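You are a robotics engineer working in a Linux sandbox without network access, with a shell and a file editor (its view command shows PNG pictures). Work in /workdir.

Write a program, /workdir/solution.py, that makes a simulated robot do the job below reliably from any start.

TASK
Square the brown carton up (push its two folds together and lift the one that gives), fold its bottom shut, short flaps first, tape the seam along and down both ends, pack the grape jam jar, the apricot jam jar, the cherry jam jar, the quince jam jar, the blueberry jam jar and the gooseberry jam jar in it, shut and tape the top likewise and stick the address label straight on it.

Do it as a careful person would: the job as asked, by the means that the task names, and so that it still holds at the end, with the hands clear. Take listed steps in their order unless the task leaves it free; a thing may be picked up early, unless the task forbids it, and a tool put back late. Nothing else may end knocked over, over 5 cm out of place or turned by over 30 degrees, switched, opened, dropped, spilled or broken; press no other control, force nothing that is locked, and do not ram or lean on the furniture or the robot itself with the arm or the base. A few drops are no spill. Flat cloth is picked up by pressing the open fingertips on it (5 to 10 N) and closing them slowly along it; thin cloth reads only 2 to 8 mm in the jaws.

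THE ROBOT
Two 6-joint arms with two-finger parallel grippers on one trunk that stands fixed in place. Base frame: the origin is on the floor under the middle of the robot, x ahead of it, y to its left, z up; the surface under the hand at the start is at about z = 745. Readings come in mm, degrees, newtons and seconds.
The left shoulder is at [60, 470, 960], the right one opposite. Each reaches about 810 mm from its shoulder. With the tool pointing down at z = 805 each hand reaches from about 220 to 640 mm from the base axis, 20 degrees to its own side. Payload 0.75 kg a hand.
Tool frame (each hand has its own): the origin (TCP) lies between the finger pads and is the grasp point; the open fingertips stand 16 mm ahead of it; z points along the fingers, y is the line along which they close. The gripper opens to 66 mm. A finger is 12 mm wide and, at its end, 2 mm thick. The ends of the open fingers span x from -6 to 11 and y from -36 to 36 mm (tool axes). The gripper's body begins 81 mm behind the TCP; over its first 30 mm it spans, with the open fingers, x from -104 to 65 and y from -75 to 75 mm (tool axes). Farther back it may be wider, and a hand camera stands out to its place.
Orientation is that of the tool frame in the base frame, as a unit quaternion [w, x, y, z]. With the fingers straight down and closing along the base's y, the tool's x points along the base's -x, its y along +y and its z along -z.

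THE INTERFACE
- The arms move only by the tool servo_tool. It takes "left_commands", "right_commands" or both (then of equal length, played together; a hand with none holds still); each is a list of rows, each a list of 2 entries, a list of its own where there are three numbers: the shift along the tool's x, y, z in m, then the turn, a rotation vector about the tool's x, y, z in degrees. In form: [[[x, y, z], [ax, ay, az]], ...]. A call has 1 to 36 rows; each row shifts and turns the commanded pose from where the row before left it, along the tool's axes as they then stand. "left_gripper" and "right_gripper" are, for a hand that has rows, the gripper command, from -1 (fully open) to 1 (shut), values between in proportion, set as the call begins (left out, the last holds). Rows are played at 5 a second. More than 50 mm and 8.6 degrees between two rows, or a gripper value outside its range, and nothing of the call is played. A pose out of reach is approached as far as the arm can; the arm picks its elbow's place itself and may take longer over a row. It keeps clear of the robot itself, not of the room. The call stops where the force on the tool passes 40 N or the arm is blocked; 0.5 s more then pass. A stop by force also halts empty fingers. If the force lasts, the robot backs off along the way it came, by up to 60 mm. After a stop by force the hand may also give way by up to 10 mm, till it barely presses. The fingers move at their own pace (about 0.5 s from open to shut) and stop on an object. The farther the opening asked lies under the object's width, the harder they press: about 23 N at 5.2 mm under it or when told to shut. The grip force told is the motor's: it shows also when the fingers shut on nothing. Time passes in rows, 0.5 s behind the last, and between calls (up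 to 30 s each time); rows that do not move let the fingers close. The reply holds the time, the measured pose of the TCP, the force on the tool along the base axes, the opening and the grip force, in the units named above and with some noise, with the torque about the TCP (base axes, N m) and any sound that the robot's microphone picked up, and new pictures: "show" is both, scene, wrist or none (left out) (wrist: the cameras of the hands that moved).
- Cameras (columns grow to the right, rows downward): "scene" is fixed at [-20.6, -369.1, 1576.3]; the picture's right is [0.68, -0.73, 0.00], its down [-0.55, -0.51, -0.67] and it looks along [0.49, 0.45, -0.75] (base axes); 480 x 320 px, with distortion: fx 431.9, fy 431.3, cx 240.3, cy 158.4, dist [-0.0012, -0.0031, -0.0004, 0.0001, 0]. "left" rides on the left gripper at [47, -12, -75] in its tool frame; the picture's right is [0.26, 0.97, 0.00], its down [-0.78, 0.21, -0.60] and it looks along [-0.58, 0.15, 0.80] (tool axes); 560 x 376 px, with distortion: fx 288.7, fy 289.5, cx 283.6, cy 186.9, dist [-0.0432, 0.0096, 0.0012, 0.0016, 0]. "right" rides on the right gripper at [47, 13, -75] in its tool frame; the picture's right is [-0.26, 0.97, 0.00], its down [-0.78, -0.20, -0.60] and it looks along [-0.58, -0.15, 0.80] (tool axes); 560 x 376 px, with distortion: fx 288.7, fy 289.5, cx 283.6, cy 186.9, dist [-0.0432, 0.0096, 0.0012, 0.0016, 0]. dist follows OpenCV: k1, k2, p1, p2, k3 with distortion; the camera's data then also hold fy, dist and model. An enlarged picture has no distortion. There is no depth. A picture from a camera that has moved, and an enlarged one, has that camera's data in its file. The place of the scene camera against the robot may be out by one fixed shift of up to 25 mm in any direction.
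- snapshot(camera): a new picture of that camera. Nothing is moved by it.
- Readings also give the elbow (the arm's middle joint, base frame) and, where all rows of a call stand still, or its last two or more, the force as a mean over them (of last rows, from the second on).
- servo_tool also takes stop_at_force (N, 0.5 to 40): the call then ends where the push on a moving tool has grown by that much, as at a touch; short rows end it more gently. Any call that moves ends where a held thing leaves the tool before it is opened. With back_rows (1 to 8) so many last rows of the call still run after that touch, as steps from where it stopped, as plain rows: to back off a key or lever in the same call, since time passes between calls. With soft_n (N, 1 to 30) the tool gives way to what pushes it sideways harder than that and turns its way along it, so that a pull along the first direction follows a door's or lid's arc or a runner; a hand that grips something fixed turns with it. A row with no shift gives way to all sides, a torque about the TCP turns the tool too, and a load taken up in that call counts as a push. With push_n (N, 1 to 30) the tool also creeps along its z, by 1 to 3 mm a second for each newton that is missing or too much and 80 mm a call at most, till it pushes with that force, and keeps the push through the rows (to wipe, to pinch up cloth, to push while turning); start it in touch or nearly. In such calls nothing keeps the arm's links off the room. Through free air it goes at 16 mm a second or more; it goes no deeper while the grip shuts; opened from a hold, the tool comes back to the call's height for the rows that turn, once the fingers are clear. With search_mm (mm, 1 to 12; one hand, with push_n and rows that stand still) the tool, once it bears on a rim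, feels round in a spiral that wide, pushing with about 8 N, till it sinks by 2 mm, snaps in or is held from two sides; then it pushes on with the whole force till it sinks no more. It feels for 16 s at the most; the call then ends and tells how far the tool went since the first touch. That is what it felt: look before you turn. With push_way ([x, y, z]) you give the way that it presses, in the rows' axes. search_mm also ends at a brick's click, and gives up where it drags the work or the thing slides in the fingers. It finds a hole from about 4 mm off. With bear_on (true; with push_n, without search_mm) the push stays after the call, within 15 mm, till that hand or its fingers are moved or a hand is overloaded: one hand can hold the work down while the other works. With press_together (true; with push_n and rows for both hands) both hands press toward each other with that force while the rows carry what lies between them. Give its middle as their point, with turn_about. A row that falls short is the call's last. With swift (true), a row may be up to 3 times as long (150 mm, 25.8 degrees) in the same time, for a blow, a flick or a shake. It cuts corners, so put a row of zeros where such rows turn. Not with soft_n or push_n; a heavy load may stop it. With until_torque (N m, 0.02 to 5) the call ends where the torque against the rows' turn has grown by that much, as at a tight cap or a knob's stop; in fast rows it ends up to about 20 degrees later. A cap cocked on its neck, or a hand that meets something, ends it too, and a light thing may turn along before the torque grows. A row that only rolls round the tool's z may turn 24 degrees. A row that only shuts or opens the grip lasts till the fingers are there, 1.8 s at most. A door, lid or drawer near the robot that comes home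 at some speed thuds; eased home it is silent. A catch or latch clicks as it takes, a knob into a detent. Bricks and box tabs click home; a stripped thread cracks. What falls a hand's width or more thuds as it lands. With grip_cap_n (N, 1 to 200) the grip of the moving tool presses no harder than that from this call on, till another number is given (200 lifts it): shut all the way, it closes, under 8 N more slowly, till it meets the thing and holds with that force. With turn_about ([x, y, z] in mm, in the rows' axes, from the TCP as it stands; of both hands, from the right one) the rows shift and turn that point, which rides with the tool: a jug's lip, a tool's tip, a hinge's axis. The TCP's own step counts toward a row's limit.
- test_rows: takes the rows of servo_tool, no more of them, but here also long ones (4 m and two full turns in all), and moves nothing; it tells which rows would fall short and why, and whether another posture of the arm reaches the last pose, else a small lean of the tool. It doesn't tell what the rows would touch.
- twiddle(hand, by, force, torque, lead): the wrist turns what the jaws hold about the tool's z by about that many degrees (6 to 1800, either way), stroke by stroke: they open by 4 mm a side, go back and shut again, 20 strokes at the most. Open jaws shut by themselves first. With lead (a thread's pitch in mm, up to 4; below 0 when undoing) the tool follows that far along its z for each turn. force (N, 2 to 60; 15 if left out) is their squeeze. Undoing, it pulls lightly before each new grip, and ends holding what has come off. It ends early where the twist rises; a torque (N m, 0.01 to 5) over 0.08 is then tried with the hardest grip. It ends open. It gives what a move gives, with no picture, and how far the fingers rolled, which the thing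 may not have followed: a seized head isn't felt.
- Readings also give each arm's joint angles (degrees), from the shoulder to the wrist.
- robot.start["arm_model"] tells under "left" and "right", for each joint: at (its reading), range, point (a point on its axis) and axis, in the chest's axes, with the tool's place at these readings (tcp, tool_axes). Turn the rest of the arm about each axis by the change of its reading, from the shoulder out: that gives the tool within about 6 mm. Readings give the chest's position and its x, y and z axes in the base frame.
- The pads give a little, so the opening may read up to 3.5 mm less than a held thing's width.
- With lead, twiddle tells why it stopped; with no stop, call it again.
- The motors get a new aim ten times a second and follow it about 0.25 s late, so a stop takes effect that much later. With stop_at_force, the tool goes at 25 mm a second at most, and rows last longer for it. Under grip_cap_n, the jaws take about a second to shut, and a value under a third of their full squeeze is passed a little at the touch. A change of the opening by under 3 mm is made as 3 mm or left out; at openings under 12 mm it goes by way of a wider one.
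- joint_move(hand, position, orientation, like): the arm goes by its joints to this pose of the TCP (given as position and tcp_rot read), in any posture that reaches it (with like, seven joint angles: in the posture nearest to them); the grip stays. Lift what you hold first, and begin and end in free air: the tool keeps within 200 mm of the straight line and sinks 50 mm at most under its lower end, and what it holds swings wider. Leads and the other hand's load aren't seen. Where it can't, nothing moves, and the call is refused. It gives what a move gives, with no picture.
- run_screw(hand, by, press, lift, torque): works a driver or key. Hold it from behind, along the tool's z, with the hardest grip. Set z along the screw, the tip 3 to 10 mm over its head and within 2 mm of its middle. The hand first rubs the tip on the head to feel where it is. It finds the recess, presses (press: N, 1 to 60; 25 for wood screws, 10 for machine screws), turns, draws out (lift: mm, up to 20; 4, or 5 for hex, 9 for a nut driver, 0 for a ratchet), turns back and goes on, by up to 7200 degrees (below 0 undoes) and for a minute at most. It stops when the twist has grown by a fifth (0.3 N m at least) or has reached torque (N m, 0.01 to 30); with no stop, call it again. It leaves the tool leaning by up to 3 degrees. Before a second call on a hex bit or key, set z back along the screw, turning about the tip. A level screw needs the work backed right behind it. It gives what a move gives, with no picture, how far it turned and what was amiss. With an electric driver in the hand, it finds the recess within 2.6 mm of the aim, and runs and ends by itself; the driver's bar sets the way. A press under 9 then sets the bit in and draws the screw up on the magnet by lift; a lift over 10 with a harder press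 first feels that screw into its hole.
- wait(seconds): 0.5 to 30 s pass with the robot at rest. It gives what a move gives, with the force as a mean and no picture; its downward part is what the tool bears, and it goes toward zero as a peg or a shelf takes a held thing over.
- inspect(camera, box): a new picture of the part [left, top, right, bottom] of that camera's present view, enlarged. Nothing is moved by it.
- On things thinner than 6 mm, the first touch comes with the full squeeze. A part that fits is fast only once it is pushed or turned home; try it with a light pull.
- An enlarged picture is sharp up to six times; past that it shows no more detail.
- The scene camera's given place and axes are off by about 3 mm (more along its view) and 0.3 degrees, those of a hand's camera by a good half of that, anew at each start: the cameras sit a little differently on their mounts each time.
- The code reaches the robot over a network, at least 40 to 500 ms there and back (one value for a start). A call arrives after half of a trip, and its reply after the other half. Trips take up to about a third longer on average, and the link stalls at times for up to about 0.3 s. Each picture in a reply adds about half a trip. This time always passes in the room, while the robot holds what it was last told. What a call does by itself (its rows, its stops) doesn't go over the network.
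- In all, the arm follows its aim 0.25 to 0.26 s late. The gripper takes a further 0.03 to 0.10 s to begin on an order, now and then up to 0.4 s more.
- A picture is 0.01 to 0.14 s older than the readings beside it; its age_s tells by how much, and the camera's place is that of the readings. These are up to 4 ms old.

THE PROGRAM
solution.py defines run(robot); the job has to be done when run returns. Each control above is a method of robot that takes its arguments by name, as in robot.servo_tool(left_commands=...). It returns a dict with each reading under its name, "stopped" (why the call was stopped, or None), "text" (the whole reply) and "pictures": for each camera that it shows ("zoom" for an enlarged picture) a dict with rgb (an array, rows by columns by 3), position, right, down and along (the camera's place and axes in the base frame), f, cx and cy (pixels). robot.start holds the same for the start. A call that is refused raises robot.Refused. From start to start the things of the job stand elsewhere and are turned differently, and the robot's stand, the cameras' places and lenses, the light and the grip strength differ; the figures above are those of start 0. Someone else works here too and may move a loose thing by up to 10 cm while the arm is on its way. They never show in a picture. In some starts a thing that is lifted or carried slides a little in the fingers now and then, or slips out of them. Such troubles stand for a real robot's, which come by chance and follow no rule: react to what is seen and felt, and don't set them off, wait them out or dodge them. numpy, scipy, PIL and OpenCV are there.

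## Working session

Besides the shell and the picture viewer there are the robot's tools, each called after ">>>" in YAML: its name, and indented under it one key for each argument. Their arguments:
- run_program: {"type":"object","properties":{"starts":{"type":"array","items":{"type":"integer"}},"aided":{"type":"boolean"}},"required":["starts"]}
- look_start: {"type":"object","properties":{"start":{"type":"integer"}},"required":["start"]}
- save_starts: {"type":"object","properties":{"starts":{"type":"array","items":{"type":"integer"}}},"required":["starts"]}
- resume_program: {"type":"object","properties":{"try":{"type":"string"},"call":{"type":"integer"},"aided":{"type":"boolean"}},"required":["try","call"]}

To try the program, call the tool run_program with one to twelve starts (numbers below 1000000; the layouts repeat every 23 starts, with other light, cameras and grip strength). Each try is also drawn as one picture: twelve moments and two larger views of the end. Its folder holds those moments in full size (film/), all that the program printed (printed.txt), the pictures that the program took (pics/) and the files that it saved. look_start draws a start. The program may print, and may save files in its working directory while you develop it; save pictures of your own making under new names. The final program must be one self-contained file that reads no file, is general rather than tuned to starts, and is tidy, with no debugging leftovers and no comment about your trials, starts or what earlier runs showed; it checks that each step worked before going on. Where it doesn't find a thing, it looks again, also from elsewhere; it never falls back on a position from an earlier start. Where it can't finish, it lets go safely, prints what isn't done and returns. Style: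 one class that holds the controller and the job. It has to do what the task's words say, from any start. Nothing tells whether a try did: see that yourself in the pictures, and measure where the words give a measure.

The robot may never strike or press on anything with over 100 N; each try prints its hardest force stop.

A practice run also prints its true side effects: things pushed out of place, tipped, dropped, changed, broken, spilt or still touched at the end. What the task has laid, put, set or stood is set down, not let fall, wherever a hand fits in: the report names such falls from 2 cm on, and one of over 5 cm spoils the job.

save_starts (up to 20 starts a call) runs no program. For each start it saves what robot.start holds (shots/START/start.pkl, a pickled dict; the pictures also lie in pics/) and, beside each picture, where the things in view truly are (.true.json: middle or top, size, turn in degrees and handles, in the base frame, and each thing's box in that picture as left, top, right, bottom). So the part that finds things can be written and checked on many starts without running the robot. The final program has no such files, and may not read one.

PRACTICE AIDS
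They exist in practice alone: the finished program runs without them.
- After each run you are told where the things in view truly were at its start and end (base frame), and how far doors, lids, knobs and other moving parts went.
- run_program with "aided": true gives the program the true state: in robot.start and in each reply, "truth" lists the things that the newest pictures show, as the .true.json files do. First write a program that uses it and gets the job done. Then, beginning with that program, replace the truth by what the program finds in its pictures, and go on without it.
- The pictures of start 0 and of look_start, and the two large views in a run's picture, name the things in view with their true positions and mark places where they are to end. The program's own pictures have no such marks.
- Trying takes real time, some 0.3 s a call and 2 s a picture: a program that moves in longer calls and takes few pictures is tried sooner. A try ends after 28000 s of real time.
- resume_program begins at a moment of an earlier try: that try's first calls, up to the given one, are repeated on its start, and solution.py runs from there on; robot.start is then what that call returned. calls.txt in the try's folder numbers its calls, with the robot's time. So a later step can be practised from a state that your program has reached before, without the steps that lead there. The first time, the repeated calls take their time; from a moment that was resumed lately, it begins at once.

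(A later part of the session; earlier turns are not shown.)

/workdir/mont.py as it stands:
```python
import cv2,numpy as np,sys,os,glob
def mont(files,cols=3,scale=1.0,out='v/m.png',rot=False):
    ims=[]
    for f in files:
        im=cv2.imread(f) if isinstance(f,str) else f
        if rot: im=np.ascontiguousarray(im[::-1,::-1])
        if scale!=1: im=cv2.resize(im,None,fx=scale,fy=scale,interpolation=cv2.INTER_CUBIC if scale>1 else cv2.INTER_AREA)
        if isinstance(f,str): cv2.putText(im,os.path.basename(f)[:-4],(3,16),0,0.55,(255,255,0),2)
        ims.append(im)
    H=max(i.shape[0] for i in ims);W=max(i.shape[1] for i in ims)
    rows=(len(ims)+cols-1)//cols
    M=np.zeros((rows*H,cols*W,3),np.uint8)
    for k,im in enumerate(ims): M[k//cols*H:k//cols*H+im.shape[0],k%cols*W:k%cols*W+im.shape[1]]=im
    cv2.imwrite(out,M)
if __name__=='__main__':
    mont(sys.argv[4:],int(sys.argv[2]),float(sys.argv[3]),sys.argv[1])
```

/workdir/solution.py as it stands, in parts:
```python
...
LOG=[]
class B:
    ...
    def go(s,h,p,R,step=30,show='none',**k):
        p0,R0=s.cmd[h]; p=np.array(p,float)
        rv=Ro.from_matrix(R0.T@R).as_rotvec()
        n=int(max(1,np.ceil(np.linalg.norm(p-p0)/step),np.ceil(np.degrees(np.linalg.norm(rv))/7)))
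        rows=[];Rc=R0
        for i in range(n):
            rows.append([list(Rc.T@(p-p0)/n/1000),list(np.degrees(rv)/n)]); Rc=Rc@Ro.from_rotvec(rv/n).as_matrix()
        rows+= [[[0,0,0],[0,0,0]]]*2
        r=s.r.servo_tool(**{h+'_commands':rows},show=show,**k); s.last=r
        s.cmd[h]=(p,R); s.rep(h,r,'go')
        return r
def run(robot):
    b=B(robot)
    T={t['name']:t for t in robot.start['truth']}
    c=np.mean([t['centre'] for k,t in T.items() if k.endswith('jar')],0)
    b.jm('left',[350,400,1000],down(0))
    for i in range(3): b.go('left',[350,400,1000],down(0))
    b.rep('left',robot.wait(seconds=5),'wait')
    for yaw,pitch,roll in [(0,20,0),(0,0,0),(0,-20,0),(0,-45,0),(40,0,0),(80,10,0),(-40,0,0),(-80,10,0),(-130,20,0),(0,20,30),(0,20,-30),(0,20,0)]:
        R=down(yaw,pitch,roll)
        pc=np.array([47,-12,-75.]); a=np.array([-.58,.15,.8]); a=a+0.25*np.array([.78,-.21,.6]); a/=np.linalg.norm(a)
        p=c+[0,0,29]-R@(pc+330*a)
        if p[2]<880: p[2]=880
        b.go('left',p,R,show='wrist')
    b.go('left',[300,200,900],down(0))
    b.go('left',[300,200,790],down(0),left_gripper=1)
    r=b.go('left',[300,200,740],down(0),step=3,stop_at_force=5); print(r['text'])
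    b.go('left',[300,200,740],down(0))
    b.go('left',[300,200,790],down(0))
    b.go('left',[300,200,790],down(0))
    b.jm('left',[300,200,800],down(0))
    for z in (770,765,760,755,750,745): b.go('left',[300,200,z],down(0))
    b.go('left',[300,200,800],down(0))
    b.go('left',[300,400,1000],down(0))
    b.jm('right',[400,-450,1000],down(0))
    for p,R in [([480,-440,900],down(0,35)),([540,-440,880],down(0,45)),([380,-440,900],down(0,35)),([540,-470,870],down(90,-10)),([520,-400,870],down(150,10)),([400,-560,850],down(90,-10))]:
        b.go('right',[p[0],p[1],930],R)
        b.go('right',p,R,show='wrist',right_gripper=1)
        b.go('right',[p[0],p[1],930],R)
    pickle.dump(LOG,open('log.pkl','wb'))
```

```bash
cd /workdir; D=runs/005_start1; ls $D/pics | grep png | tr '\n' ' '; python3 -c "
from mont import *
fs=sorted(glob.glob('$D/pics/*_left.png'))[1:]
mont(fs,4,0.75,'v/a.png')
fs=sorted(glob.glob('$D/pics/*_right.png'))[1:]
mont(fs,3,1,'v/b.png')
"
```

```text
000_left.png 000_right.png 000_scene.png 008_left.png 009_left.png 010_left.png 012_left.png 013_left.png 015_left.png 016_left.png 018_left.png 019_left.png 021_left.png 022_left.png 024_left.png 047_right.png 051_right.png 055_right.png 059_right.png 063_right.png 067_right.png 
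```

View /workdir/v/a.png

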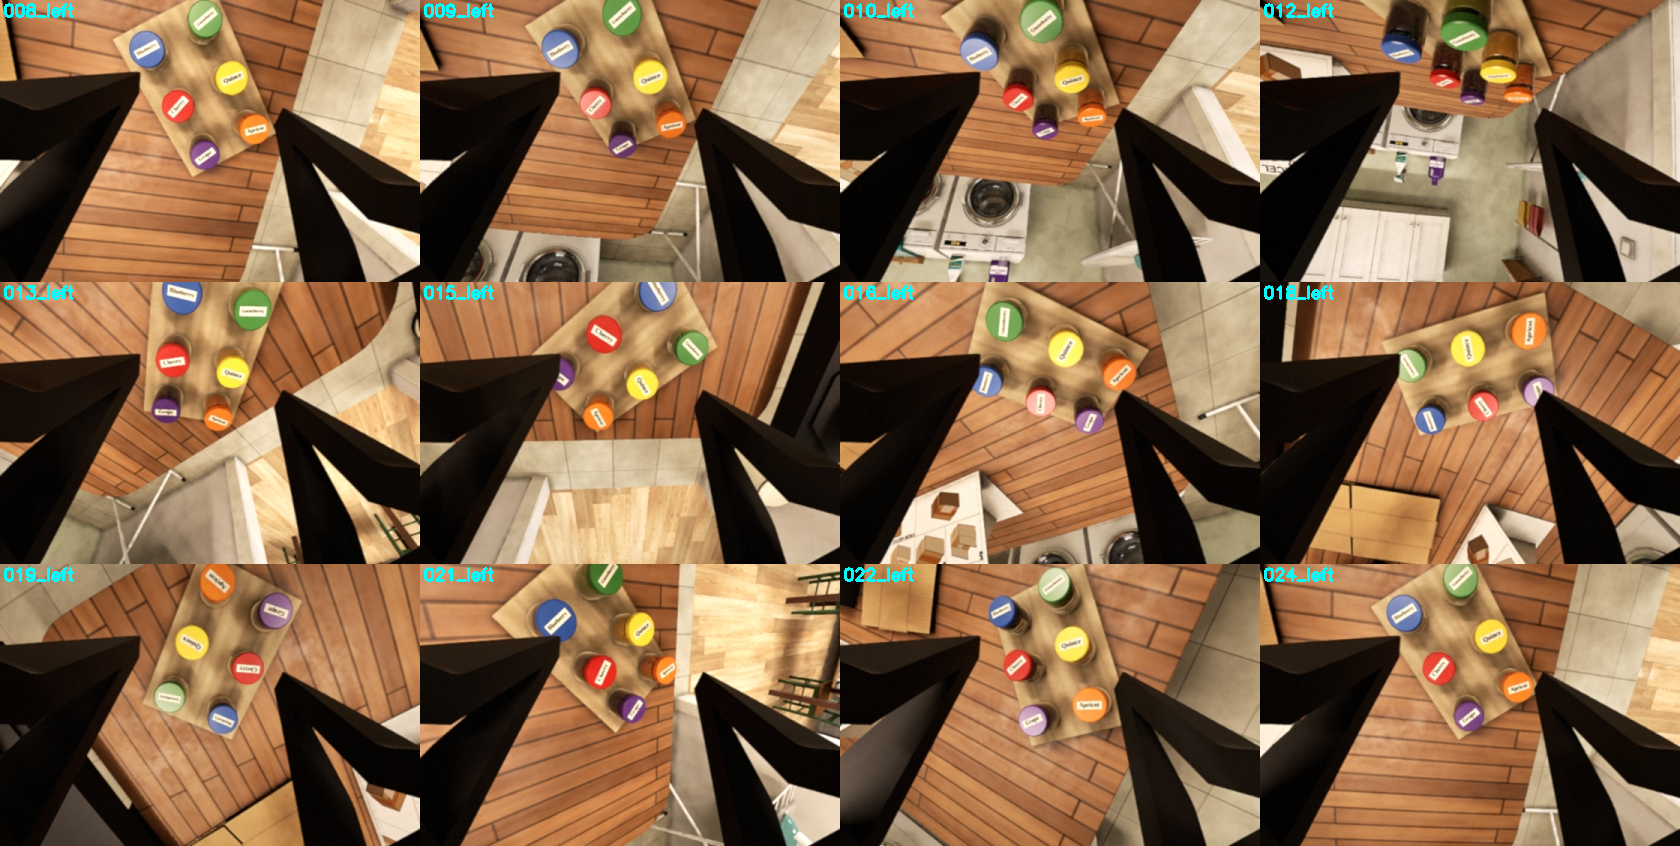

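View /workdir/v/b.png

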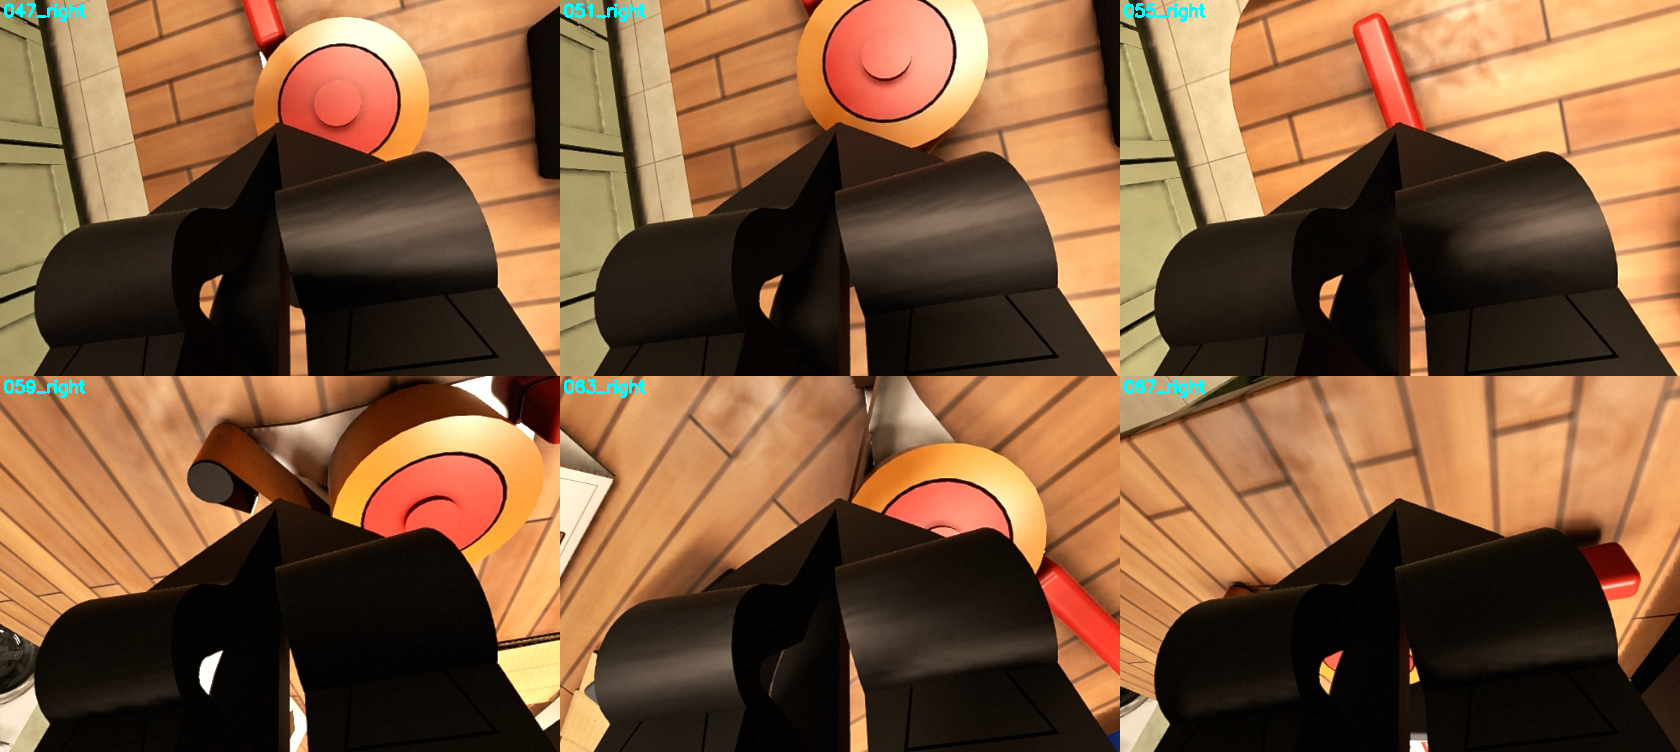

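```bash
cd /workdir; cat > cal1.py <<'EOF'
import numpy as np,cv2,pickle,sys
from scipy.spatial.transform import Rotation as Ro
from scipy.optimize import least_squares
from scipy.ndimage import map_coordinates
np.set_printoptions(precision=1,suppress=True,linewidth=200)
def q2R(q): return Ro.from_quat([q[1],q[2],q[3],q[0]]).as_matrix()
def proj(pic,P,C,Rc):
    X=(P-C)@Rc; x=X[:,0]/X[:,2]; y=X[:,1]/X[:,2]
    k1,k2,p1,p2,k3=pic.get('dist',[0]*5); r2=x*x+y*y; g=1+k1*r2+k2*r2*r2
    return np.c_[pic['cx']+pic['f']*(x*g+2*p1*x*y+p2*(r2+2*x*x)),pic['cy']+pic.get('fy',pic['f'])*(y*g+p1*(r2+2*y*y)+2*p2*x*y)]
def fit(pic,J,rad=25):
    C0=np.array(pic['position'],float); R0=np.array([pic['right'],pic['down'],pic['along']]).T; R0=Ro.from_matrix(R0).as_matrix()
    lab=cv2.GaussianBlur(cv2.cvtColor(pic['rgb'],cv2.COLOR_RGB2LAB).astype(np.float32),(0,0),0.8); dark=lab[...,0]<45; lab[...,0]*=0.5
    dark=cv2.dilate(dark.astype(np.uint8),np.ones((3,3)))
    a=np.arange(40)/40*2*np.pi
    def pts(r): return np.vstack([np.c_[j[0]+r*np.cos(a),j[1]+r*np.sin(a),0*a+811.5] for j in J])
    P=pts(rad);Pi=pts(rad-3);Po=pts(rad+3)
    def S(u): return np.stack([map_coordinates(lab[...,c],[u[...,1],u[...,0]],order=1,mode='nearest') for c in range(3)],-1)
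    def pose(x): return C0+x[:3],R0@Ro.from_rotvec(x[3:6],degrees=True).as_matrix()
    best=None
    chroma=np.hypot(lab[...,1]-140,lab[...,2]-155)
    for rz in (-4,-2,0,2,4):
     for rx in np.arange(-8,8.1,.5):
      for ry in np.arange(-8,8.1,.5):
        x=np.r_[0,0,0,rx,ry,rz]; ui=proj(pic,Pi[::2],*pose(x)); uo=proj(pic,Po[::2],*pose(x))
        f=lambda u: chroma[np.clip(u[:,1].round().astype(int),0,375),np.clip(u[:,0].round().astype(int),0,559)]
        s=(f(ui)-f(uo)).sum()
        if best is None or s>best[0]: best=(s,x)
    x=best[1]
    for w in (5,4,3,2,2):
        u=proj(pic,P,*pose(x)); n=proj(pic,Po,*pose(x))-u; n/=np.linalg.norm(n,axis=1)[:,None]
        t=np.arange(-w-.5,w+.6,.25); s=S(u[:,None]+t[None,:,None]*n[:,None]); g=np.linalg.norm(s[:,4:]-s[:,:-4],axis=2); d=t[2:-2][g.argmax(1)]
        ok=(u[:,0]>3)&(u[:,0]<556)&(u[:,1]>3)&(u[:,1]<372)&(g.max(1)>4)
        v=(proj(pic,P+[0,0,-3],*pose(x))-u); ok&=(v*n).sum(1)<0.3
        tg=u+d[:,None]*n
        x=least_squares(lambda x:((proj(pic,P,*pose(x))-tg)*n).sum(1)[ok],x,loss='cauchy',f_scale=0.5).x
    res=((proj(pic,P,*pose(x))-tg)*n).sum(1)[ok]
    return pose(x),(C0,R0),np.median(abs(res))
if __name__=='__main__':
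  L=pickle.load(open(sys.argv[1]+'/log.pkl','rb'))
  for h,p,R,r in L:
    if h=='left' and 'left' in r['pictures']:
        J=[t['centre'] for t in L[5][3]['truth'] if t['name'].endswith('jar')]
        (C,Rc),(C0,R0),e=fit(r['pictures']['left'],J)
        Rt=q2R(r['left_tcp_rot']); pt=np.array(r['left_position'])
        D=Rc@R0.T; ptrue=C+D@(pt-C0)
        print(np.array(r['left_joint angles']),'dp',ptrue-pt,'drot base',Ro.from_matrix(D).as_rotvec(degrees=True),'tool',Rt.T@Ro.from_matrix(D).as_rotvec(degrees=True),round(e,2))
EOF
python3 cal1.py runs/005_start1
```

```text
[  8.4  29.9   0.   51.7   3.1 119.3   9.4] dp [1.6 3.9 5. ] drot base [ 1.5  1.2 -1.8] tool [-2.1  1.2  1.2] 0.51
[11.  -1.2  0.  96.7  0.2 86.  11.1] dp [5.  5.3 3.7] drot base [ 2.3  1.8 -2.5] tool [-2.4  1.8  2.4] 0.57
[ 18.7 -26.2   0.  129.6  -7.2  59.1  21.3] dp [4.6 4.3 2.2] drot base [ 3.2  1.2 -2.1] tool [-2.4  1.2  3.1] 0.42
[ 49.8 -43.8   0.  165.3 -55.2  41.1  87.4] dp [7.5 5.2 6.6] drot base [ 3.3 -0.7 -1.9] tool [-1.  -0.7  3.7] 0.62
[17.5  5.7  0.  88.   0.1 87.6 56.7] dp [2.1 7.4 3.5] drot base [ 1.8  1.2 -2.1] tool [-2.1 -0.3  2.1] 0.48
[ 7.4 16.1  0.  72.4  9.9 93.3 87.3] dp [-2.5  8.6  3.4] drot base [ 0.8  0.7 -2.2] tool [-1.2 -0.7  2. ] 0.42
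[  3.   -1.3   0.   96.8   0.2  86.  -37. ] dp [6.8 7.7 5.2] drot base [ 1.1  2.3 -2.6] tool [0.6 2.5 2.6] 0.47
[  7.3   8.3   0.   83.1  -9.5  92.8 -72.3] dp [ 4.8 -2.7  6.8] drot base [ 3.2  1.8 -1.7] tool [0.9 3.6 1.8] 0.51
[  15.     2.4    0.    92.4  -18.4   78.5 -112.1] dp [10.2 -6.3  6.7] drot base [ 4.2  2.8 -1.8] tool [4.  1.5 3.3] 0.51
[ 30.8  41.5   0.   43.9 -21.3 125.3  13.7] dp [1.5 5.4 9.9] drot base [ 0.9  0.9 -1.2] tool [-1.2  0.4  1.2] 0.42
[-16.7  34.4   0.   53.7  25.1 120.3  -6.7] dp [-1.1 -3.5  6.1] drot base [ 2.7  0.8 -2.3] tool [-3.3  1.4  0.5] 0.47
[  7.8  32.2   0.   48.3   2.5 121.1   4.7] dp [0.7 2.1 4.7] drot base [ 1.8  1.  -1.7] tool [-2.3  1.1  1. ] 0.51
```

```bash
cd /workdir; cat > kin.py <<'EOF'
import numpy as np
from scipy.spatial.transform import Rotation as Ro
np.set_printoptions(precision=1,suppress=True,linewidth=200)
def rot(axis,deg):
    a={'x':(1,0,0),'y':(0,1,0),'z':(0,0,1)}[axis] if isinstance(axis,str) else np.array(axis,float)/np.linalg.norm(axis)
    return Ro.from_rotvec(np.array(a,float)*deg,degrees=True).as_matrix()
def q2R(q): return Ro.from_quat([q[1],q[2],q[3],q[0]]).as_matrix()
def R2q(R):
    q=Ro.from_matrix(R).as_quat(); return [float(q[3]),float(q[0]),float(q[1]),float(q[2])]
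def rv(R): return Ro.from_matrix(R).as_rotvec(degrees=True)
def unit(v): v=np.array(v,float); return v/np.linalg.norm(v)
SG={'left':-1,'right':1}
SH={'left':np.array([60,470,960.]),'right':np.array([60,-470,960.])}
LIM=np.array([[-175,175],[-104,70],[2,178],[-175,175],[-105,126],[-175,175.]])
L1,L2,L3,BEND=305.94,300.0,199.7,11.31
def joints(r,h):
    q=np.array(r[h+'_joint angles'],float); return q[[0,1,3,4,5,6]]
def fk(h,q,full=False):
    s=SG[h]
    R1=rot('z',s*q[0]); R2=R1@rot('y',q[1]); e=SH[h]+R2@np.array([60,0,300.])
    R3=R2@rot('y',q[2]); w=e+R3[:,2]*L2
    R4=R3@rot('z',s*q[3]); R5=R4@rot('y',q[4]); R=R5@rot('z',s*q[5])
    p=w+R[:,2]*L3
    if full: return p,R,[SH[h],SH[h],e,w,w,w],[s*R1[:,2],R1[:,1],R1[:,1],s*R3[:,2],R4[:,1],s*R5[:,2]]
    return p,R
def wrap(a): return (a+180)%360-180
def ik(h,p,R,near=None,flip=None):
    s=SG[h]; w=np.array(p)-R[:,2]*L3-SH[h]; r=np.hypot(w[0],w[1]); d=np.linalg.norm(w)
    if d>L1+L2-0.5: return None
    q1=s*np.degrees(np.arctan2(w[1],w[0]))
    a=np.degrees(np.arccos(np.clip((L1*L1+d*d-L2*L2)/(2*L1*d),-1,1))); b=np.degrees(np.arccos(np.clip((L1*L1+L2*L2-d*d)/(2*L1*L2),-1,1)))
    q2=np.degrees(np.arctan2(r,w[2]))-a-BEND; q3=180-b+BEND
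    M=(rot('z',s*q1)@rot('y',q2+q3)).T@R
    q5=np.degrees(np.arccos(np.clip(M[2,2],-1,1))); q4=np.degrees(np.arctan2(M[1,2],M[0,2])); q6=np.degrees(np.arctan2(M[2,1],-M[2,0]))
    c=[np.array([q1,q2,q3,s*q4,q5,s*q6]),np.array([q1,q2,q3,s*wrap(q4+180),-q5,s*wrap(q6+180)])]
    if near is None: return c[flip or 0]
    c=[near+wrap(x-near) for x in c]
    return min(c,key=lambda x:abs(x-near).sum())
def margin(q): return -999 if q is None else min((q-LIM[:,0]).min(),(LIM[:,1]-q).min())
def down(yaw=0,pitch=0,roll=0): return rot('z',yaw)@rot('y',pitch)@rot('x',roll)@np.diag([-1.,1,-1])
def frame(z,x=None,y=None):
    z=unit(z)
    if x is not None: x=unit(np.array(x)-z*(z@x)); y=np.cross(z,x)
    else: y=unit(np.array(y)-z*(z@y)); x=np.cross(y,z)
    return np.c_[x,y,z]
EOF
python3 -c "
from kin import *
import pickle
L=pickle.load(open('runs/005_start1/log.pkl','rb'))
for h,p,R,r in L[5:17:2]+L[-18::3]:
    q=joints(r,h); pp,RR=fk(h,q); Rt=q2R(r[h+'_tcp_rot'])
    print(h,q,pp-r[h+'_position'],rv(RR@Rt.T),ik(h,pp,RR,q)-q, r['chest position'])
"
```

```text
left [  8.4  29.9  51.7   3.1 119.3   9.4] [ 0.3 -0.2  0.2] [ 0.1  0.  -0. ] [ 0.  0. -0.  0.  0.  0.] [-0.1, 0.1, 960.3]
left [ 18.7 -26.2 129.6  -7.2  59.1  21.3] [ 0.5 -0.4  0.6] [ 0.1 -0.1 -0.1] [ 0. -0. -0.  0.  0. -0.] [-0.1, 0.1, 960.3]
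left [17.5  5.7 88.   0.1 87.6 56.7] [ 0.1 -0.  -0.4] [-0.   0.1  0.1] [ 0. -0. -0. -0.  0.  0.] [-0.1, 0.1, 960.3]
left [  3.   -1.3  96.8   0.2  86.  -37. ] [ 0.5  0.1 -0.2] [ 0.1  0.1 -0.1] [ 0. -0. -0. -0.  0.  0.] [-0.1, 0.1, 960.3]
left [  15.     2.4   92.4  -18.4   78.5 -112.1] [ 0.4 -0.3  0.3] [ 0.1 -0.1 -0.1] [ 0. -0. -0.  0.  0. -0.] [-0.1, 0.1, 960.3]
left [-16.7  34.4  53.7  25.1 120.3  -6.7] [ 0.2  0.2 -0.3] [-0.   0.  -0.1] [ 0.  0. -0.  0.  0.  0.] [-0.1, 0.1, 960.3]
right [  3.5  41.1  61.    1.9 113.9   3.4] [ 0.3 -0.  -0.3] [ 0.1  0.  -0.1] [ 0.  0. -0.  0.  0.  0.] [-0.1, 0.1, 960.3]
right [  3.2  51.3  43.9   2.3 124.7   3.4] [ 0.5 -0.3 -0.6] [-0.   0.1  0.1] [ 0.  0. -0.  0.  0.  0.] [-0.1, 0.1, 960.3]
right [  4.1  14.1 107.8   2.1  88.4   3.7] [ 0.5 -0.   0.1] [ 0.1 -0.  -0. ] [ 0. -0. -0. -0.  0.  0.] [-0.1, 0.1, 960.3]
right [ -4.4  17.1  94.6  11.3  64.7 -99.4] [0.7 0.2 0.2] [-0.1 -0.1  0.1] [ 0. -0. -0. -0.  0.  0.] [-0.1, 0.1, 960.3]
right [  13.    11.5  104.9  -10.3   52.5 -130.7] [ 0.2  0.1 -0.6] [-0.2  0.1  0.2] [ 0. -0. -0.  0.  0. -0.] [-0.1, 0.1, 960.3]
right [ -23.5   -0.6  122.    13.4   59.  -121.3] [ 0.4  0.1 -0. ] [-0.  -0.  -0.1] [ 0. -0. -0. -0.  0.  0.] [-0.1, 0.1, 960.3]
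```

```bash
cd /workdir; cat > bot.py <<'EOF'
import pickle, traceback
H=('left','right')
class Bot:
    def __init__(s,robot):
        s.r=robot; s.last=robot.start; s.LOG=[]; s.f=open('log.txt','w'); s.n=0
        s.cmd={h:s.meas(h) for h in H}; s.q={h:joints(s.last,h) for h in H}; s.T={}
        s.take(robot.start,'start')
    def say(s,*a): print(*a,file=s.f,flush=True)
    def meas(s,h): return np.array(s.last[h+'_position'],float),q2R(s.last[h+'_tcp_rot'])
    def take(s,r,tag,hands=()):
        if 'left_position' in r: s.last=r
        for t in r.get('truth') or []: s.T[t['name'].replace('brown carton ','')]=t
        s.LOG.append((tag,dict(s.cmd),r))
        o=f"{len(s.LOG)-1} {tag} t={s.last['t']}"
        for h in hands:
            p,R=s.meas(h); o+=f" | {h[0]} {p} e{p-s.cmd[h][0]} r{rv(R@s.cmd[h][1].T)} F{np.array(r[h+'_ft_force'])} w{r[h+'_gripper_width']}"
        if r.get('stopped'): o+=' STOP '+r['stopped'][:110]
        for k in r:
            if k not in('text','truth','pictures','stopped','t','arm_model') and not k.startswith(('left_','right_','chest','left joints','right joints')): o+=f' [{k}: {r[k]}]'
        s.say(o); return r
    def state(s,cam='scene'):
        r=s.r.snapshot(camera=cam); s.take(r,'snap')
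        o=''
        for t in r.get('truth') or []:
            n=t['name'].replace('brown carton ','')
            if 'now' in t: o+=f" {''.join(w[0] for w in n.split()) if n[0]!='b' else 'k'+''.join(w[0] for w in n.split()[1:])}={t['now']:.0f}"
            elif n in('brown carton','red tape gun','inside'): o+=f" {n}:{t.get('centre',t.get('top'))} y{t['yaw']} t{t.get('tilt')}"
        s.say('   STATE',o); return r
    def line(s,h,wps,step=25,turn=6,start=None,about=None):
        p0,R0=start or s.cmd[h]; out=[]; a=np.zeros(3) if about is None else np.array(about,float)
        for p,R in wps:
            p=np.array(p,float); R=R0 if R is None else R; v=rv(R0.T@R)
            n=int(max(1,np.ceil(np.linalg.norm(p-p0)/step),np.ceil(np.linalg.norm(v)/turn)))
            for i in range(1,n+1):
                Ri=R0@Ro.from_rotvec(v*i/n,degrees=True).as_matrix(); c=p0+R0@a+(p+R@a-p0-R0@a)*i/n
                out.append((c-Ri@a,Ri))
            p0,R0=p,R
        return out
    def play(s,paths,grip={},tag='play',hold=1,show='none',**kw):
        n=max(len(v) for v in paths.values())+hold
        paths={h:list(v)+[v[-1] if v else s.cmd[h]]*(n-len(v)) for h,v in paths.items()}
        for h,v in paths.items():
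            q=s.q[h]
            for i,(p,R) in enumerate(v):
                q2=ik(h,p,R,q)
                if margin(q2)<0.5: raise RuntimeError(f'{h} row {i}/{n} unreachable {p} {q} {q2}')
                q=q2
        for k in range(0,n,36):
            a={}; beg=dict(s.cmd)
            for h,v in paths.items():
                p0,R0=s.cmd[h]; rows=[]
                for p,R in v[k:k+36]:
                    rows.append([[float(x) for x in R0.T@(p-p0)/1000],[float(x) for x in rv(R0.T@R)]]); p0,R0=p,R
                a[h+'_commands']=rows; s.cmd[h]=(p0,R0)
                if h in grip: a[h+'_gripper']=float(grip[h])
            r=s.r.servo_tool(show=show if k+36>=n else 'none',**a,**kw); s.last=r
            st=r['stopped']
            if st:
                for h,v in paths.items():
                    if "row's line" in st:
                        P=[beg[h]]+v[k:k+36]; m=s.meas(h)[0]; best=None
                        for (a0,Ra),(b0,Rb) in zip(P,P[1:]):
                            d=b0-a0; t=np.clip((m-a0)@d/max(d@d,1e-9),0,1); e=np.linalg.norm(a0+t*d-m)
                            if best is None or e<best[0]: best=(e,a0+t*d,Ra@Ro.from_rotvec(t*rv(Ra.T@Rb),degrees=True).as_matrix())
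                        s.cmd[h]=best[1:]
                    else: s.cmd[h]=s.meas(h)
            for h in paths: s.q[h]=joints(r,h)
            s.take(r,tag,paths)
            if st: break
        return r
    def go(s,h,p,R=None,step=30,turn=7,g=None,about=None,**kw):
        return s.play({h:s.line(h,[(p,R)],step,turn,about=about)},grip={} if g is None else {h:g},**kw)
    def rel(s,h,d,**kw): return s.go(h,s.cmd[h][0]+np.array(d,float),**kw)
    def grip(s,h,g,n=4,**kw): return s.play({h:[s.cmd[h]]*n},grip={h:g},tag='grip',**kw)
    def jm(s,h,p,R,flip=None):
        q=ik(h,p,R,flip=flip) if flip is not None else max([ik(h,p,R,flip=f) for f in (0,1)],key=lambda q:-999 if q is None else min(margin(q),20)-0.02*abs(q-s.q[h]).sum())
        if margin(q)<0.5: raise RuntimeError(f'jm {h} unreachable {p} {q}')
        r=s.r.joint_move(hand=h,position=[float(x) for x in p],orientation=R2q(R),like=[float(x) for x in np.insert(q,2,0)])
        s.last=r; s.cmd[h]=(np.array(p,float),R); s.q[h]=joints(r,h); return s.take(r,'jm',[h])
    def zoom(s,cam,P,half,pic=None):
        c=s.r.start['pictures'].get(cam) if pic is None else pic
        if c is None: c=s.scene
        X=np.array([c['right'],c['down'],c['along']])@(np.array(P,float)-c['position']); u=c['cx']+c['f']*X[0]/X[2]; v=c['cy']+c['f']*X[1]/X[2]; w=c['f']*half/X[2]
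        h_,w_=c['rgb'].shape[:2]
        r=s.r.inspect(camera=cam,box=[int(max(0,u-1.5*w)),int(max(0,v-w)),int(min(w_,u+1.5*w)),int(min(h_,v+w))]); s.take(r,'zoom'); return r
def run(robot):
    b=Bot(robot)
    try: job(b)
    except Exception: b.say(traceback.format_exc()); print('EXC')
    pickle.dump(b.LOG,open('log.pkl','wb'))
EOF
cat > mk.sh <<'EOF'
#!/bin/sh
cat kin.py bot.py "$@" > solution.py
EOF
chmod +x mk.sh
cat > e1.py <<'EOF'
def job(b):
    c=np.array(b.T['brown carton']['centre'],float); yaw=b.T['brown carton']['yaw']; Rc=rot('z',yaw); ex=Rc[:,0]; ez=np.array([0,0,1.]); c[2]=745
    A=c-102*ex; B=c+242*ex
    def tool(d,tilt): return frame(d*np.cos(np.radians(tilt))-ez*np.sin(np.radians(tilt)),x=-ez)
    RL=tool(ex,75); RR=tool(-ex,55)
    b.jm('left',A-25*ex+[0,0,150],RL); b.jm('right',B+25*ex+[0,0,150],RR)
    z={}
    for h,P,R in (('left',A-20*ex,RL),('right',B+20*ex,RR)):
        b.go(h,P+[0,0,30]-16*R[:,2],R,g=1)
        b.rel(h,[0,0,-45],step=3,stop_at_force=4); z[h]=b.meas(h)[0][2]
        b.rel(h,[0,0,2])
    b.state()
    b.rel('left',20*ex,step=5)
    b.rel('right',-25*ex,step=5)
    b.zoom('scene',c+70*ex+[0,0,50],170)
    p0=b.cmd['right'][0]
    for th in (5,10,20,35,50,70,90):
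        t=np.radians(th)
        b.go('right',p0-ex*(140*(1-np.cos(t))+2)+ez*135*np.sin(t),step=6)
        b.state()
        if th in(10,35,90): b.zoom('scene',c+70*ex+[0,0,50],170)
    b.rel('right',60*ex); b.state(); b.zoom('scene',c+70*ex+[0,0,50],170)
EOF
./mk.sh e1.py
```

```text
(no output)
```

>>> run_program:
  starts: [9]
  aided: true

```text
start 9: the program ran to its end; ended at 43 s after 32 calls; force stops 0; side effects: none; picture: runs/006_start9/film.png
truly, at the start (base frame, mm): brown carton middle [343.0, 113.0, 747.0], turned -94.0 degrees; grape jam jar middle [406.0, 480.0, 783.0], turned -117.0 degrees; brown carton inside top [301.0, 116.0, 818.0], turned -94.0 degrees; apricot jam jar middle [355.0, 406.0, 783.0], turned -139.0 degrees; cherry jam jar middle [479.0, 430.0, 783.0], turned -105.0 degrees; quince jam jar middle [427.0, 356.0, 783.0], turned -130.0 degrees; blueberry jam jar middle [551.0, 379.0, 783.0], turned -125.0 degrees; gooseberry jam jar middle [499.0, 306.0, 783.0], turned -113.0 degrees; address label middle [457.0, -231.0, 820.0], turned -81.0 degrees; brown carton back bottom flap middle [249.0, -20.0, 756.0], turned to 0.0 degrees (shut 90.0, open 0.0); brown carton back wall middle [333.0, -26.0, 756.0], turned to 178.0 degrees (shut 90.0, open 0.0); brown carton front bottom flap middle [259.0, 119.0, 747.0], turned to 0.0 degrees (shut 90.0, open 0.0); brown carton left bottom flap middle [266.0, 149.0, 753.0], turned to 0.0 degrees (shut 90.0, open 0.0); brown carton left wall middle [345.0, 143.0, 753.0], turned to 2.0 degrees (shut 90.0, open 0.0); brown carton back top flap middle [416.0, -33.0, 756.0], turned to 0.0 degrees (shut 90.0, open 0.0); brown carton front top flap middle [427.0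, 107.0, 747.0], turned to 0.0 degrees (shut 90.0, open 0.0)
truly, at the end (base frame, mm): brown carton middle [343.0, 113.0, 747.0], turned -94.0 degrees; grape jam jar middle [406.0, 480.0, 783.0], turned -117.0 degrees; brown carton inside top [301.0, 116.0, 818.0], turned -94.0 degrees; apricot jam jar middle [355.0, 406.0, 783.0], turned -139.0 degrees; cherry jam jar middle [479.0, 430.0, 783.0], turned -105.0 degrees; quince jam jar middle [427.0, 356.0, 783.0], turned -130.0 degrees; blueberry jam jar middle [551.0, 379.0, 783.0], turned -125.0 degrees; gooseberry jam jar middle [499.0, 306.0, 783.0], turned -113.0 degrees; address label middle [457.0, -231.0, 820.0], turned -81.0 degrees; brown carton left wall middle [345.0, 143.0, 753.0], turned to 2.0 degrees (shut 90.0, open 0.0); brown carton left bottom flap middle [266.0, 149.0, 753.0], turned to 0.0 degrees (shut 90.0, open 0.0); brown carton left top flap middle [425.0, 137.0, 753.0], turned to 0.0 degrees (shut 90.0, open 0.0); brown carton front bottom flap middle [259.0, 119.0, 747.0], turned to 0.0 degrees (shut 90.0, open 0.0); brown carton front top flap middle [427.0, 107.0, 747.0], turned to 0.0 degrees (shut 90.0, open 0.0); brown carton back wall middle [333.0, -26.0, 756.0], turned to 178.0 degrees (shut 90.0, open 0.0); brown carton right wall middle [331.0, -57.0, 749.0], turned to 2.0 degrees (shut 90.0, open 0.0)
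truly, parts that move: brown carton back bottom flap turns from 90 (shut) to 0 (open) degrees: 0 at the start, 0 to 0 on the way, 0 at the end; brown carton back wall turns from 90 (shut) to 0 (open) degrees: 178 at the start, 178 to 178 on the way, 178 at the end; brown carton front bottom flap turns from 90 (shut) to 0 (open) degrees: 0 at the start, 0 to 0 on the way, 0 at the end; brown carton left bottom flap turns from 90 (shut) to 0 (open) degrees: 0 at the start, 0 to 0 on the way, 0 at the end; brown carton left wall turns from 90 (shut) to 0 (open) degrees: 2 at the start, 2 to 2 on the way, 2 at the end; brown carton back top flap turns from 90 (shut) to 0 (open) degrees: 0 at the start, 0 to 0 on the way, 0 at the end; brown carton front top flap turns from 90 (shut) to 0 (open) degrees: 0 at the start, 0 to 0 on the way, 0 at the end; brown carton left top flap turns from 90 (shut) to 0 (open) degrees: 0 at the start, 0 to 0 on the way, 0 at the end
```

```bash
cd /workdir; D=$(ls -d runs/* | tail -1); grep -v snap $D/log.txt | cut -c1-220; python3 mont.py v/a.png 3 1 $D/pics/*zoom.png
```

```text
0 start t=0.0
1 jm t=2.1 | l [352.  242.5 892.9] e[ 0.1  2.8 -2.1] r[0.5 0.5 0.3] F[ 1.8 -0.4  3.9] w66.0
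2 jm t=5.0 | r [ 321.6 -153.7  884.7] e[ -2.8  -0.4 -10.3] r[-1.   1.1  0.4] F[ 6.3  6.4 -2.7] w66.0
3 play t=6.7 | l [352.2 241.6 790.7] e[0.4 2.8 0.2] r[0.4 0.3 0.4] F[ 0.7 -0.6  4.9] w0.0
4 play t=9.7 | l [351.4 242.1 763. ] e[-0.4  3.3  0. ] r[0.3 0.4 0.3] F[-1.2 -0.5  0.3] w0.0 STOP stopped in row 11 (left hand): the force on the tool changed by as much as was asked; the commanded pose now l [stopped in
5 play t=10.9 | l [350.9 242.4 763. ] e[-0.9  3.6 -2. ] r[0.4 0.4 0. ] F[ 0.2 -1.3 -4.1] w0.0
6 play t=12.8 | r [ 320.5 -155.8  783.2] e[-3.6  1.7 -4.9] r[-0.4  0.5  0.8] F[1.6 1.7 3.5] w0.0
7 play t=15.2 | r [ 318.1 -159.   762.4] e[-6.  -1.5  0. ] r[-1.   1.1  0.8] F[-0.2 -0.1 -3.3] w0.0 STOP stopped in row 7 (right hand): the force on the tool changed by as much as was asked; the commanded pose now l [sto
8 play t=16.3 | r [ 317.8 -159.   763.5] e[-6.3 -1.5 -0.9] r[-1.2  1.3  0.9] F[ 3.9  3.2 -5.6] w0.0
   STATE  brown carton:[343.0, 113.0, 747.0] y-94.0 t0 inside:[301.0, 116.0, 818.0] y-94.0 tNone lw=2 lbf=0 ltf=0 kw=178 fbf=0 ftf=0 kbf=0
10 play t=18.6 | l [349.1 225.3 763.7] e[-1.3  6.4 -1.3] r[0.3 0.5 0. ] F[-4.8  4.9  1.3] w0.0
11 play t=20.6 | r [ 321.6 -137.1  768.9] e[-4.2 -4.5  4.5] r[-0.7  1.   0.3] F[-5.8 -5.3  3.5] w0.0
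12 zoom t=20.6 [2.69 times; it has an f, cx and cy of its own: ]
13 play t=22.8 | r [ 319.8 -137.1  771.4] e[-6.2 -7.  -4.8] r[-1.5  1.8  0.2] F[-1.4 -1.2 -5.4] w0.0
   STATE  brown carton:[343.0, 113.0, 747.0] y-94.0 t0 inside:[301.0, 116.0, 818.0] y-94.0 tNone lw=2 rw=2 lbf=0 kw=178 rbf=-0 ltf=0 fbf=0
15 play t=24.6 | r [ 319.6 -135.4  782.2] e[-6.5 -6.9 -5.6] r[-1.6  1.8  0.1] F[-0.3 -1.1 -5.3] w0.0
   STATE  brown carton:[343.0, 113.0, 747.0] y-94.0 t0 inside:[301.0, 116.0, 818.0] y-94.0 tNone lw=2 rw=2 lbf=0 kw=178 ltf=0 rbf=-0 fbf=0
17 zoom t=24.6 [2.69 times; it has an f, cx and cy of its own: ]
18 play t=27.3 | r [ 320.7 -128.7  804.8] e[-5.9 -6.5 -5.8] r[-1.6  1.8  0.3] F[-1.2 -0.3 -6. ] w0.0
   STATE  brown carton:[343.0, 113.0, 747.0] y-94.0 t0 inside:[301.0, 116.0, 818.0] y-94.0 tNone lw=2 rw=2 lbf=0 kw=178 ltf=0 rbf=-0 fbf=0
20 play t=30.0 | r [ 322.6 -111.8  834.5] e[-5.1 -6.5 -7.3] r[-1.7  1.9  0.3] F[-1.1 -1.4 -6.1] w0.0
   STATE  brown carton:[343.0, 113.0, 747.0] y-94.0 t0 inside:[301.0, 116.0, 818.0] y-94.0 tNone lw=2 rw=2 lbf=0 ltf=0 kw=178 rbf=-0 fbf=0
22 zoom t=30.0 [2.69 times; it has an f, cx and cy of its own: ]
23 play t=33.0 | r [324.8 -86.2 859.3] e[-4.7 -5.5 -8.5] r[-1.8  1.7  0.1] F[-1.2 -2.5 -5.5] w0.0
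   STATE  brown carton:[343.0, 113.0, 747.0] y-94.0 t0 inside:[301.0, 116.0, 818.0] y-94.0 tNone lw=2 lbf=0 ltf=0 rw=2 kw=178 fbf=0 rbf=-0
25 play t=36.3 | r [330.2 -42.9 891. ] e[-2.2 -4.2 -0.3] r[-1.1  1.   0.2] F[-6.2 -7.5  0.7] w0.0
   STATE  brown carton:[343.0, 113.0, 747.0] y-94.0 t0 inside:[301.0, 116.0, 818.0] y-94.0 tNone lw=2 lbf=0 ltf=0 kw=178 fbf=0 ftf=0 rw=2
27 play t=39.5 | r [333.9   5.  898.6] e[-1.8 -4.1 -0.8] r[-1.2  1.1  0.2] F[-6.1 -9.2  0. ] w0.0
   STATE  brown carton:[343.0, 113.0, 747.0] y-94.0 t0 inside:[301.0, 116.0, 818.0] y-94.0 tNone lw=2 lbf=0 ltf=0 fbf=0 ftf=0 kw=178 rw=2
29 zoom t=39.5 [2.69 times; it has an f, cx and cy of its own: ]
30 play t=41.8 | r [328.  -51.2 895.4] e[-3.5 -0.4 -4. ] r[-1.5  1.4  0.6] F[ 7.1  9.6 -1.4] w0.0
   STATE  brown carton:[343.0, 113.0, 747.0] y-94.0 t0 inside:[301.0, 116.0, 818.0] y-94.0 tNone lw=2 lbf=0 ltf=0 fbf=0 ftf=0 kw=178 rw=2
32 zoom t=41.8 [2.69 times; it has an f, cx and cy of its own: ]
```

View /workdir/v/a.png

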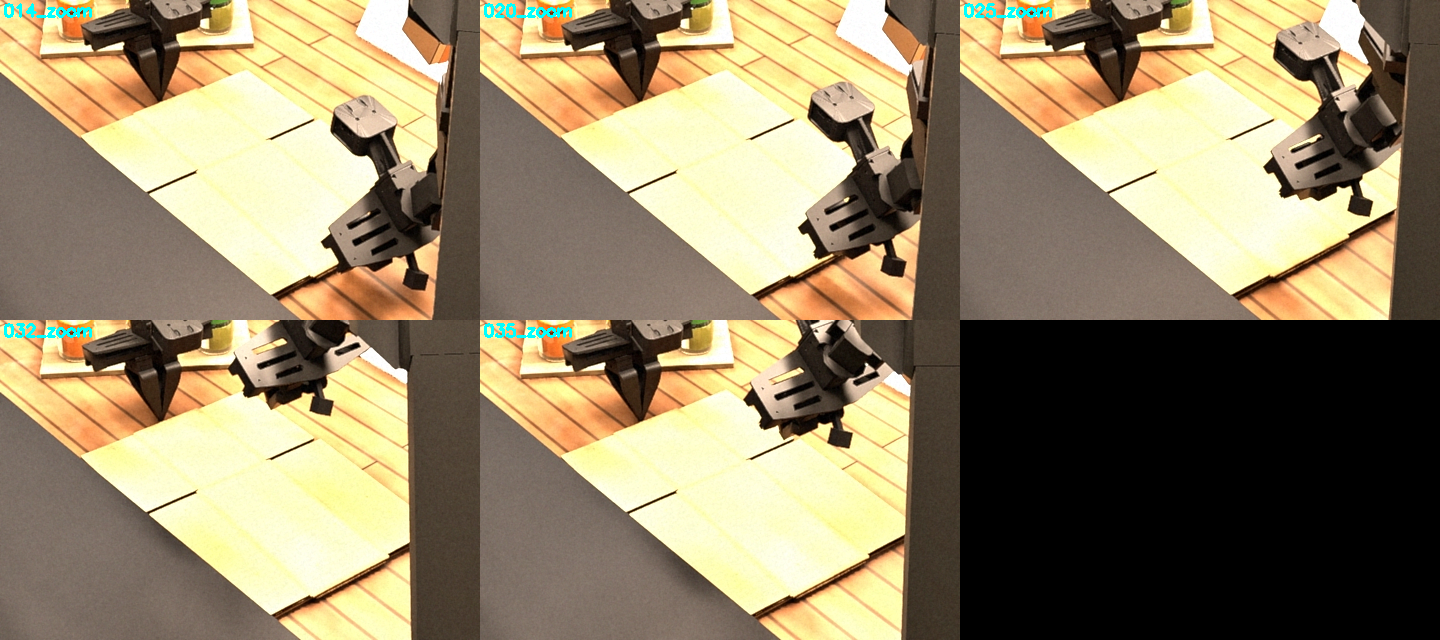

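```bash
cd /workdir; cat > e2.py <<'EOF'
def job(b):
    rng=np.random.default_rng(5)
    park={'left':[330,450,1050],'right':[330,-450,1050]}
    for h in H: b.jm(h,park[h],down())
    for h in H:
        s=-SG[h]; n=0
        while n<22:
            p=np.array([rng.uniform(270,450),s*rng.uniform(-60,450),rng.uniform(890,1040)])
            az=np.degrees(np.arctan2(p[1]-SH[h][1],p[0]-60))
            R=rot('z',az+rng.uniform(-60,60))@rot('y',rng.uniform(-70,15))@rot('z',rng.uniform(-150,150))@down()
            cam=R@np.array([-.58,s*.15,.8])
            if cam[2]>-0.62: continue
            c=p+R@[47,0,-75]; g=c+cam*(745-c[2])/cam[2]
            if g[0]<250 or g[0]>750 or abs(g[1])>450: continue
            if (p+R@[-104,0,-81])[2]<880 or (p+R@[-104,0,-81])[0]<230: continue
            if max(margin(ik(h,p,R,flip=f)) for f in(0,1))<8: continue
            try: b.jm(h,p,R)
            except b.r.Refused as e: b.say(e); continue
            try:
                b.rel(h,rng.uniform(-12,12,3),step=5)
                b.go(h,b.cmd[h][0]+rng.uniform(-20,20,3),b.cmd[h][1]@Ro.from_rotvec(rng.uniform(-4,4,3),degrees=True).as_matrix(),step=10,turn=3,hold=2,show='wrist')
            except RuntimeError as e: b.say(e)
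            n+=1
        b.jm(h,park[h],down())
    b.state()
EOF
./mk.sh e2.py
```

```text
(no output)
```

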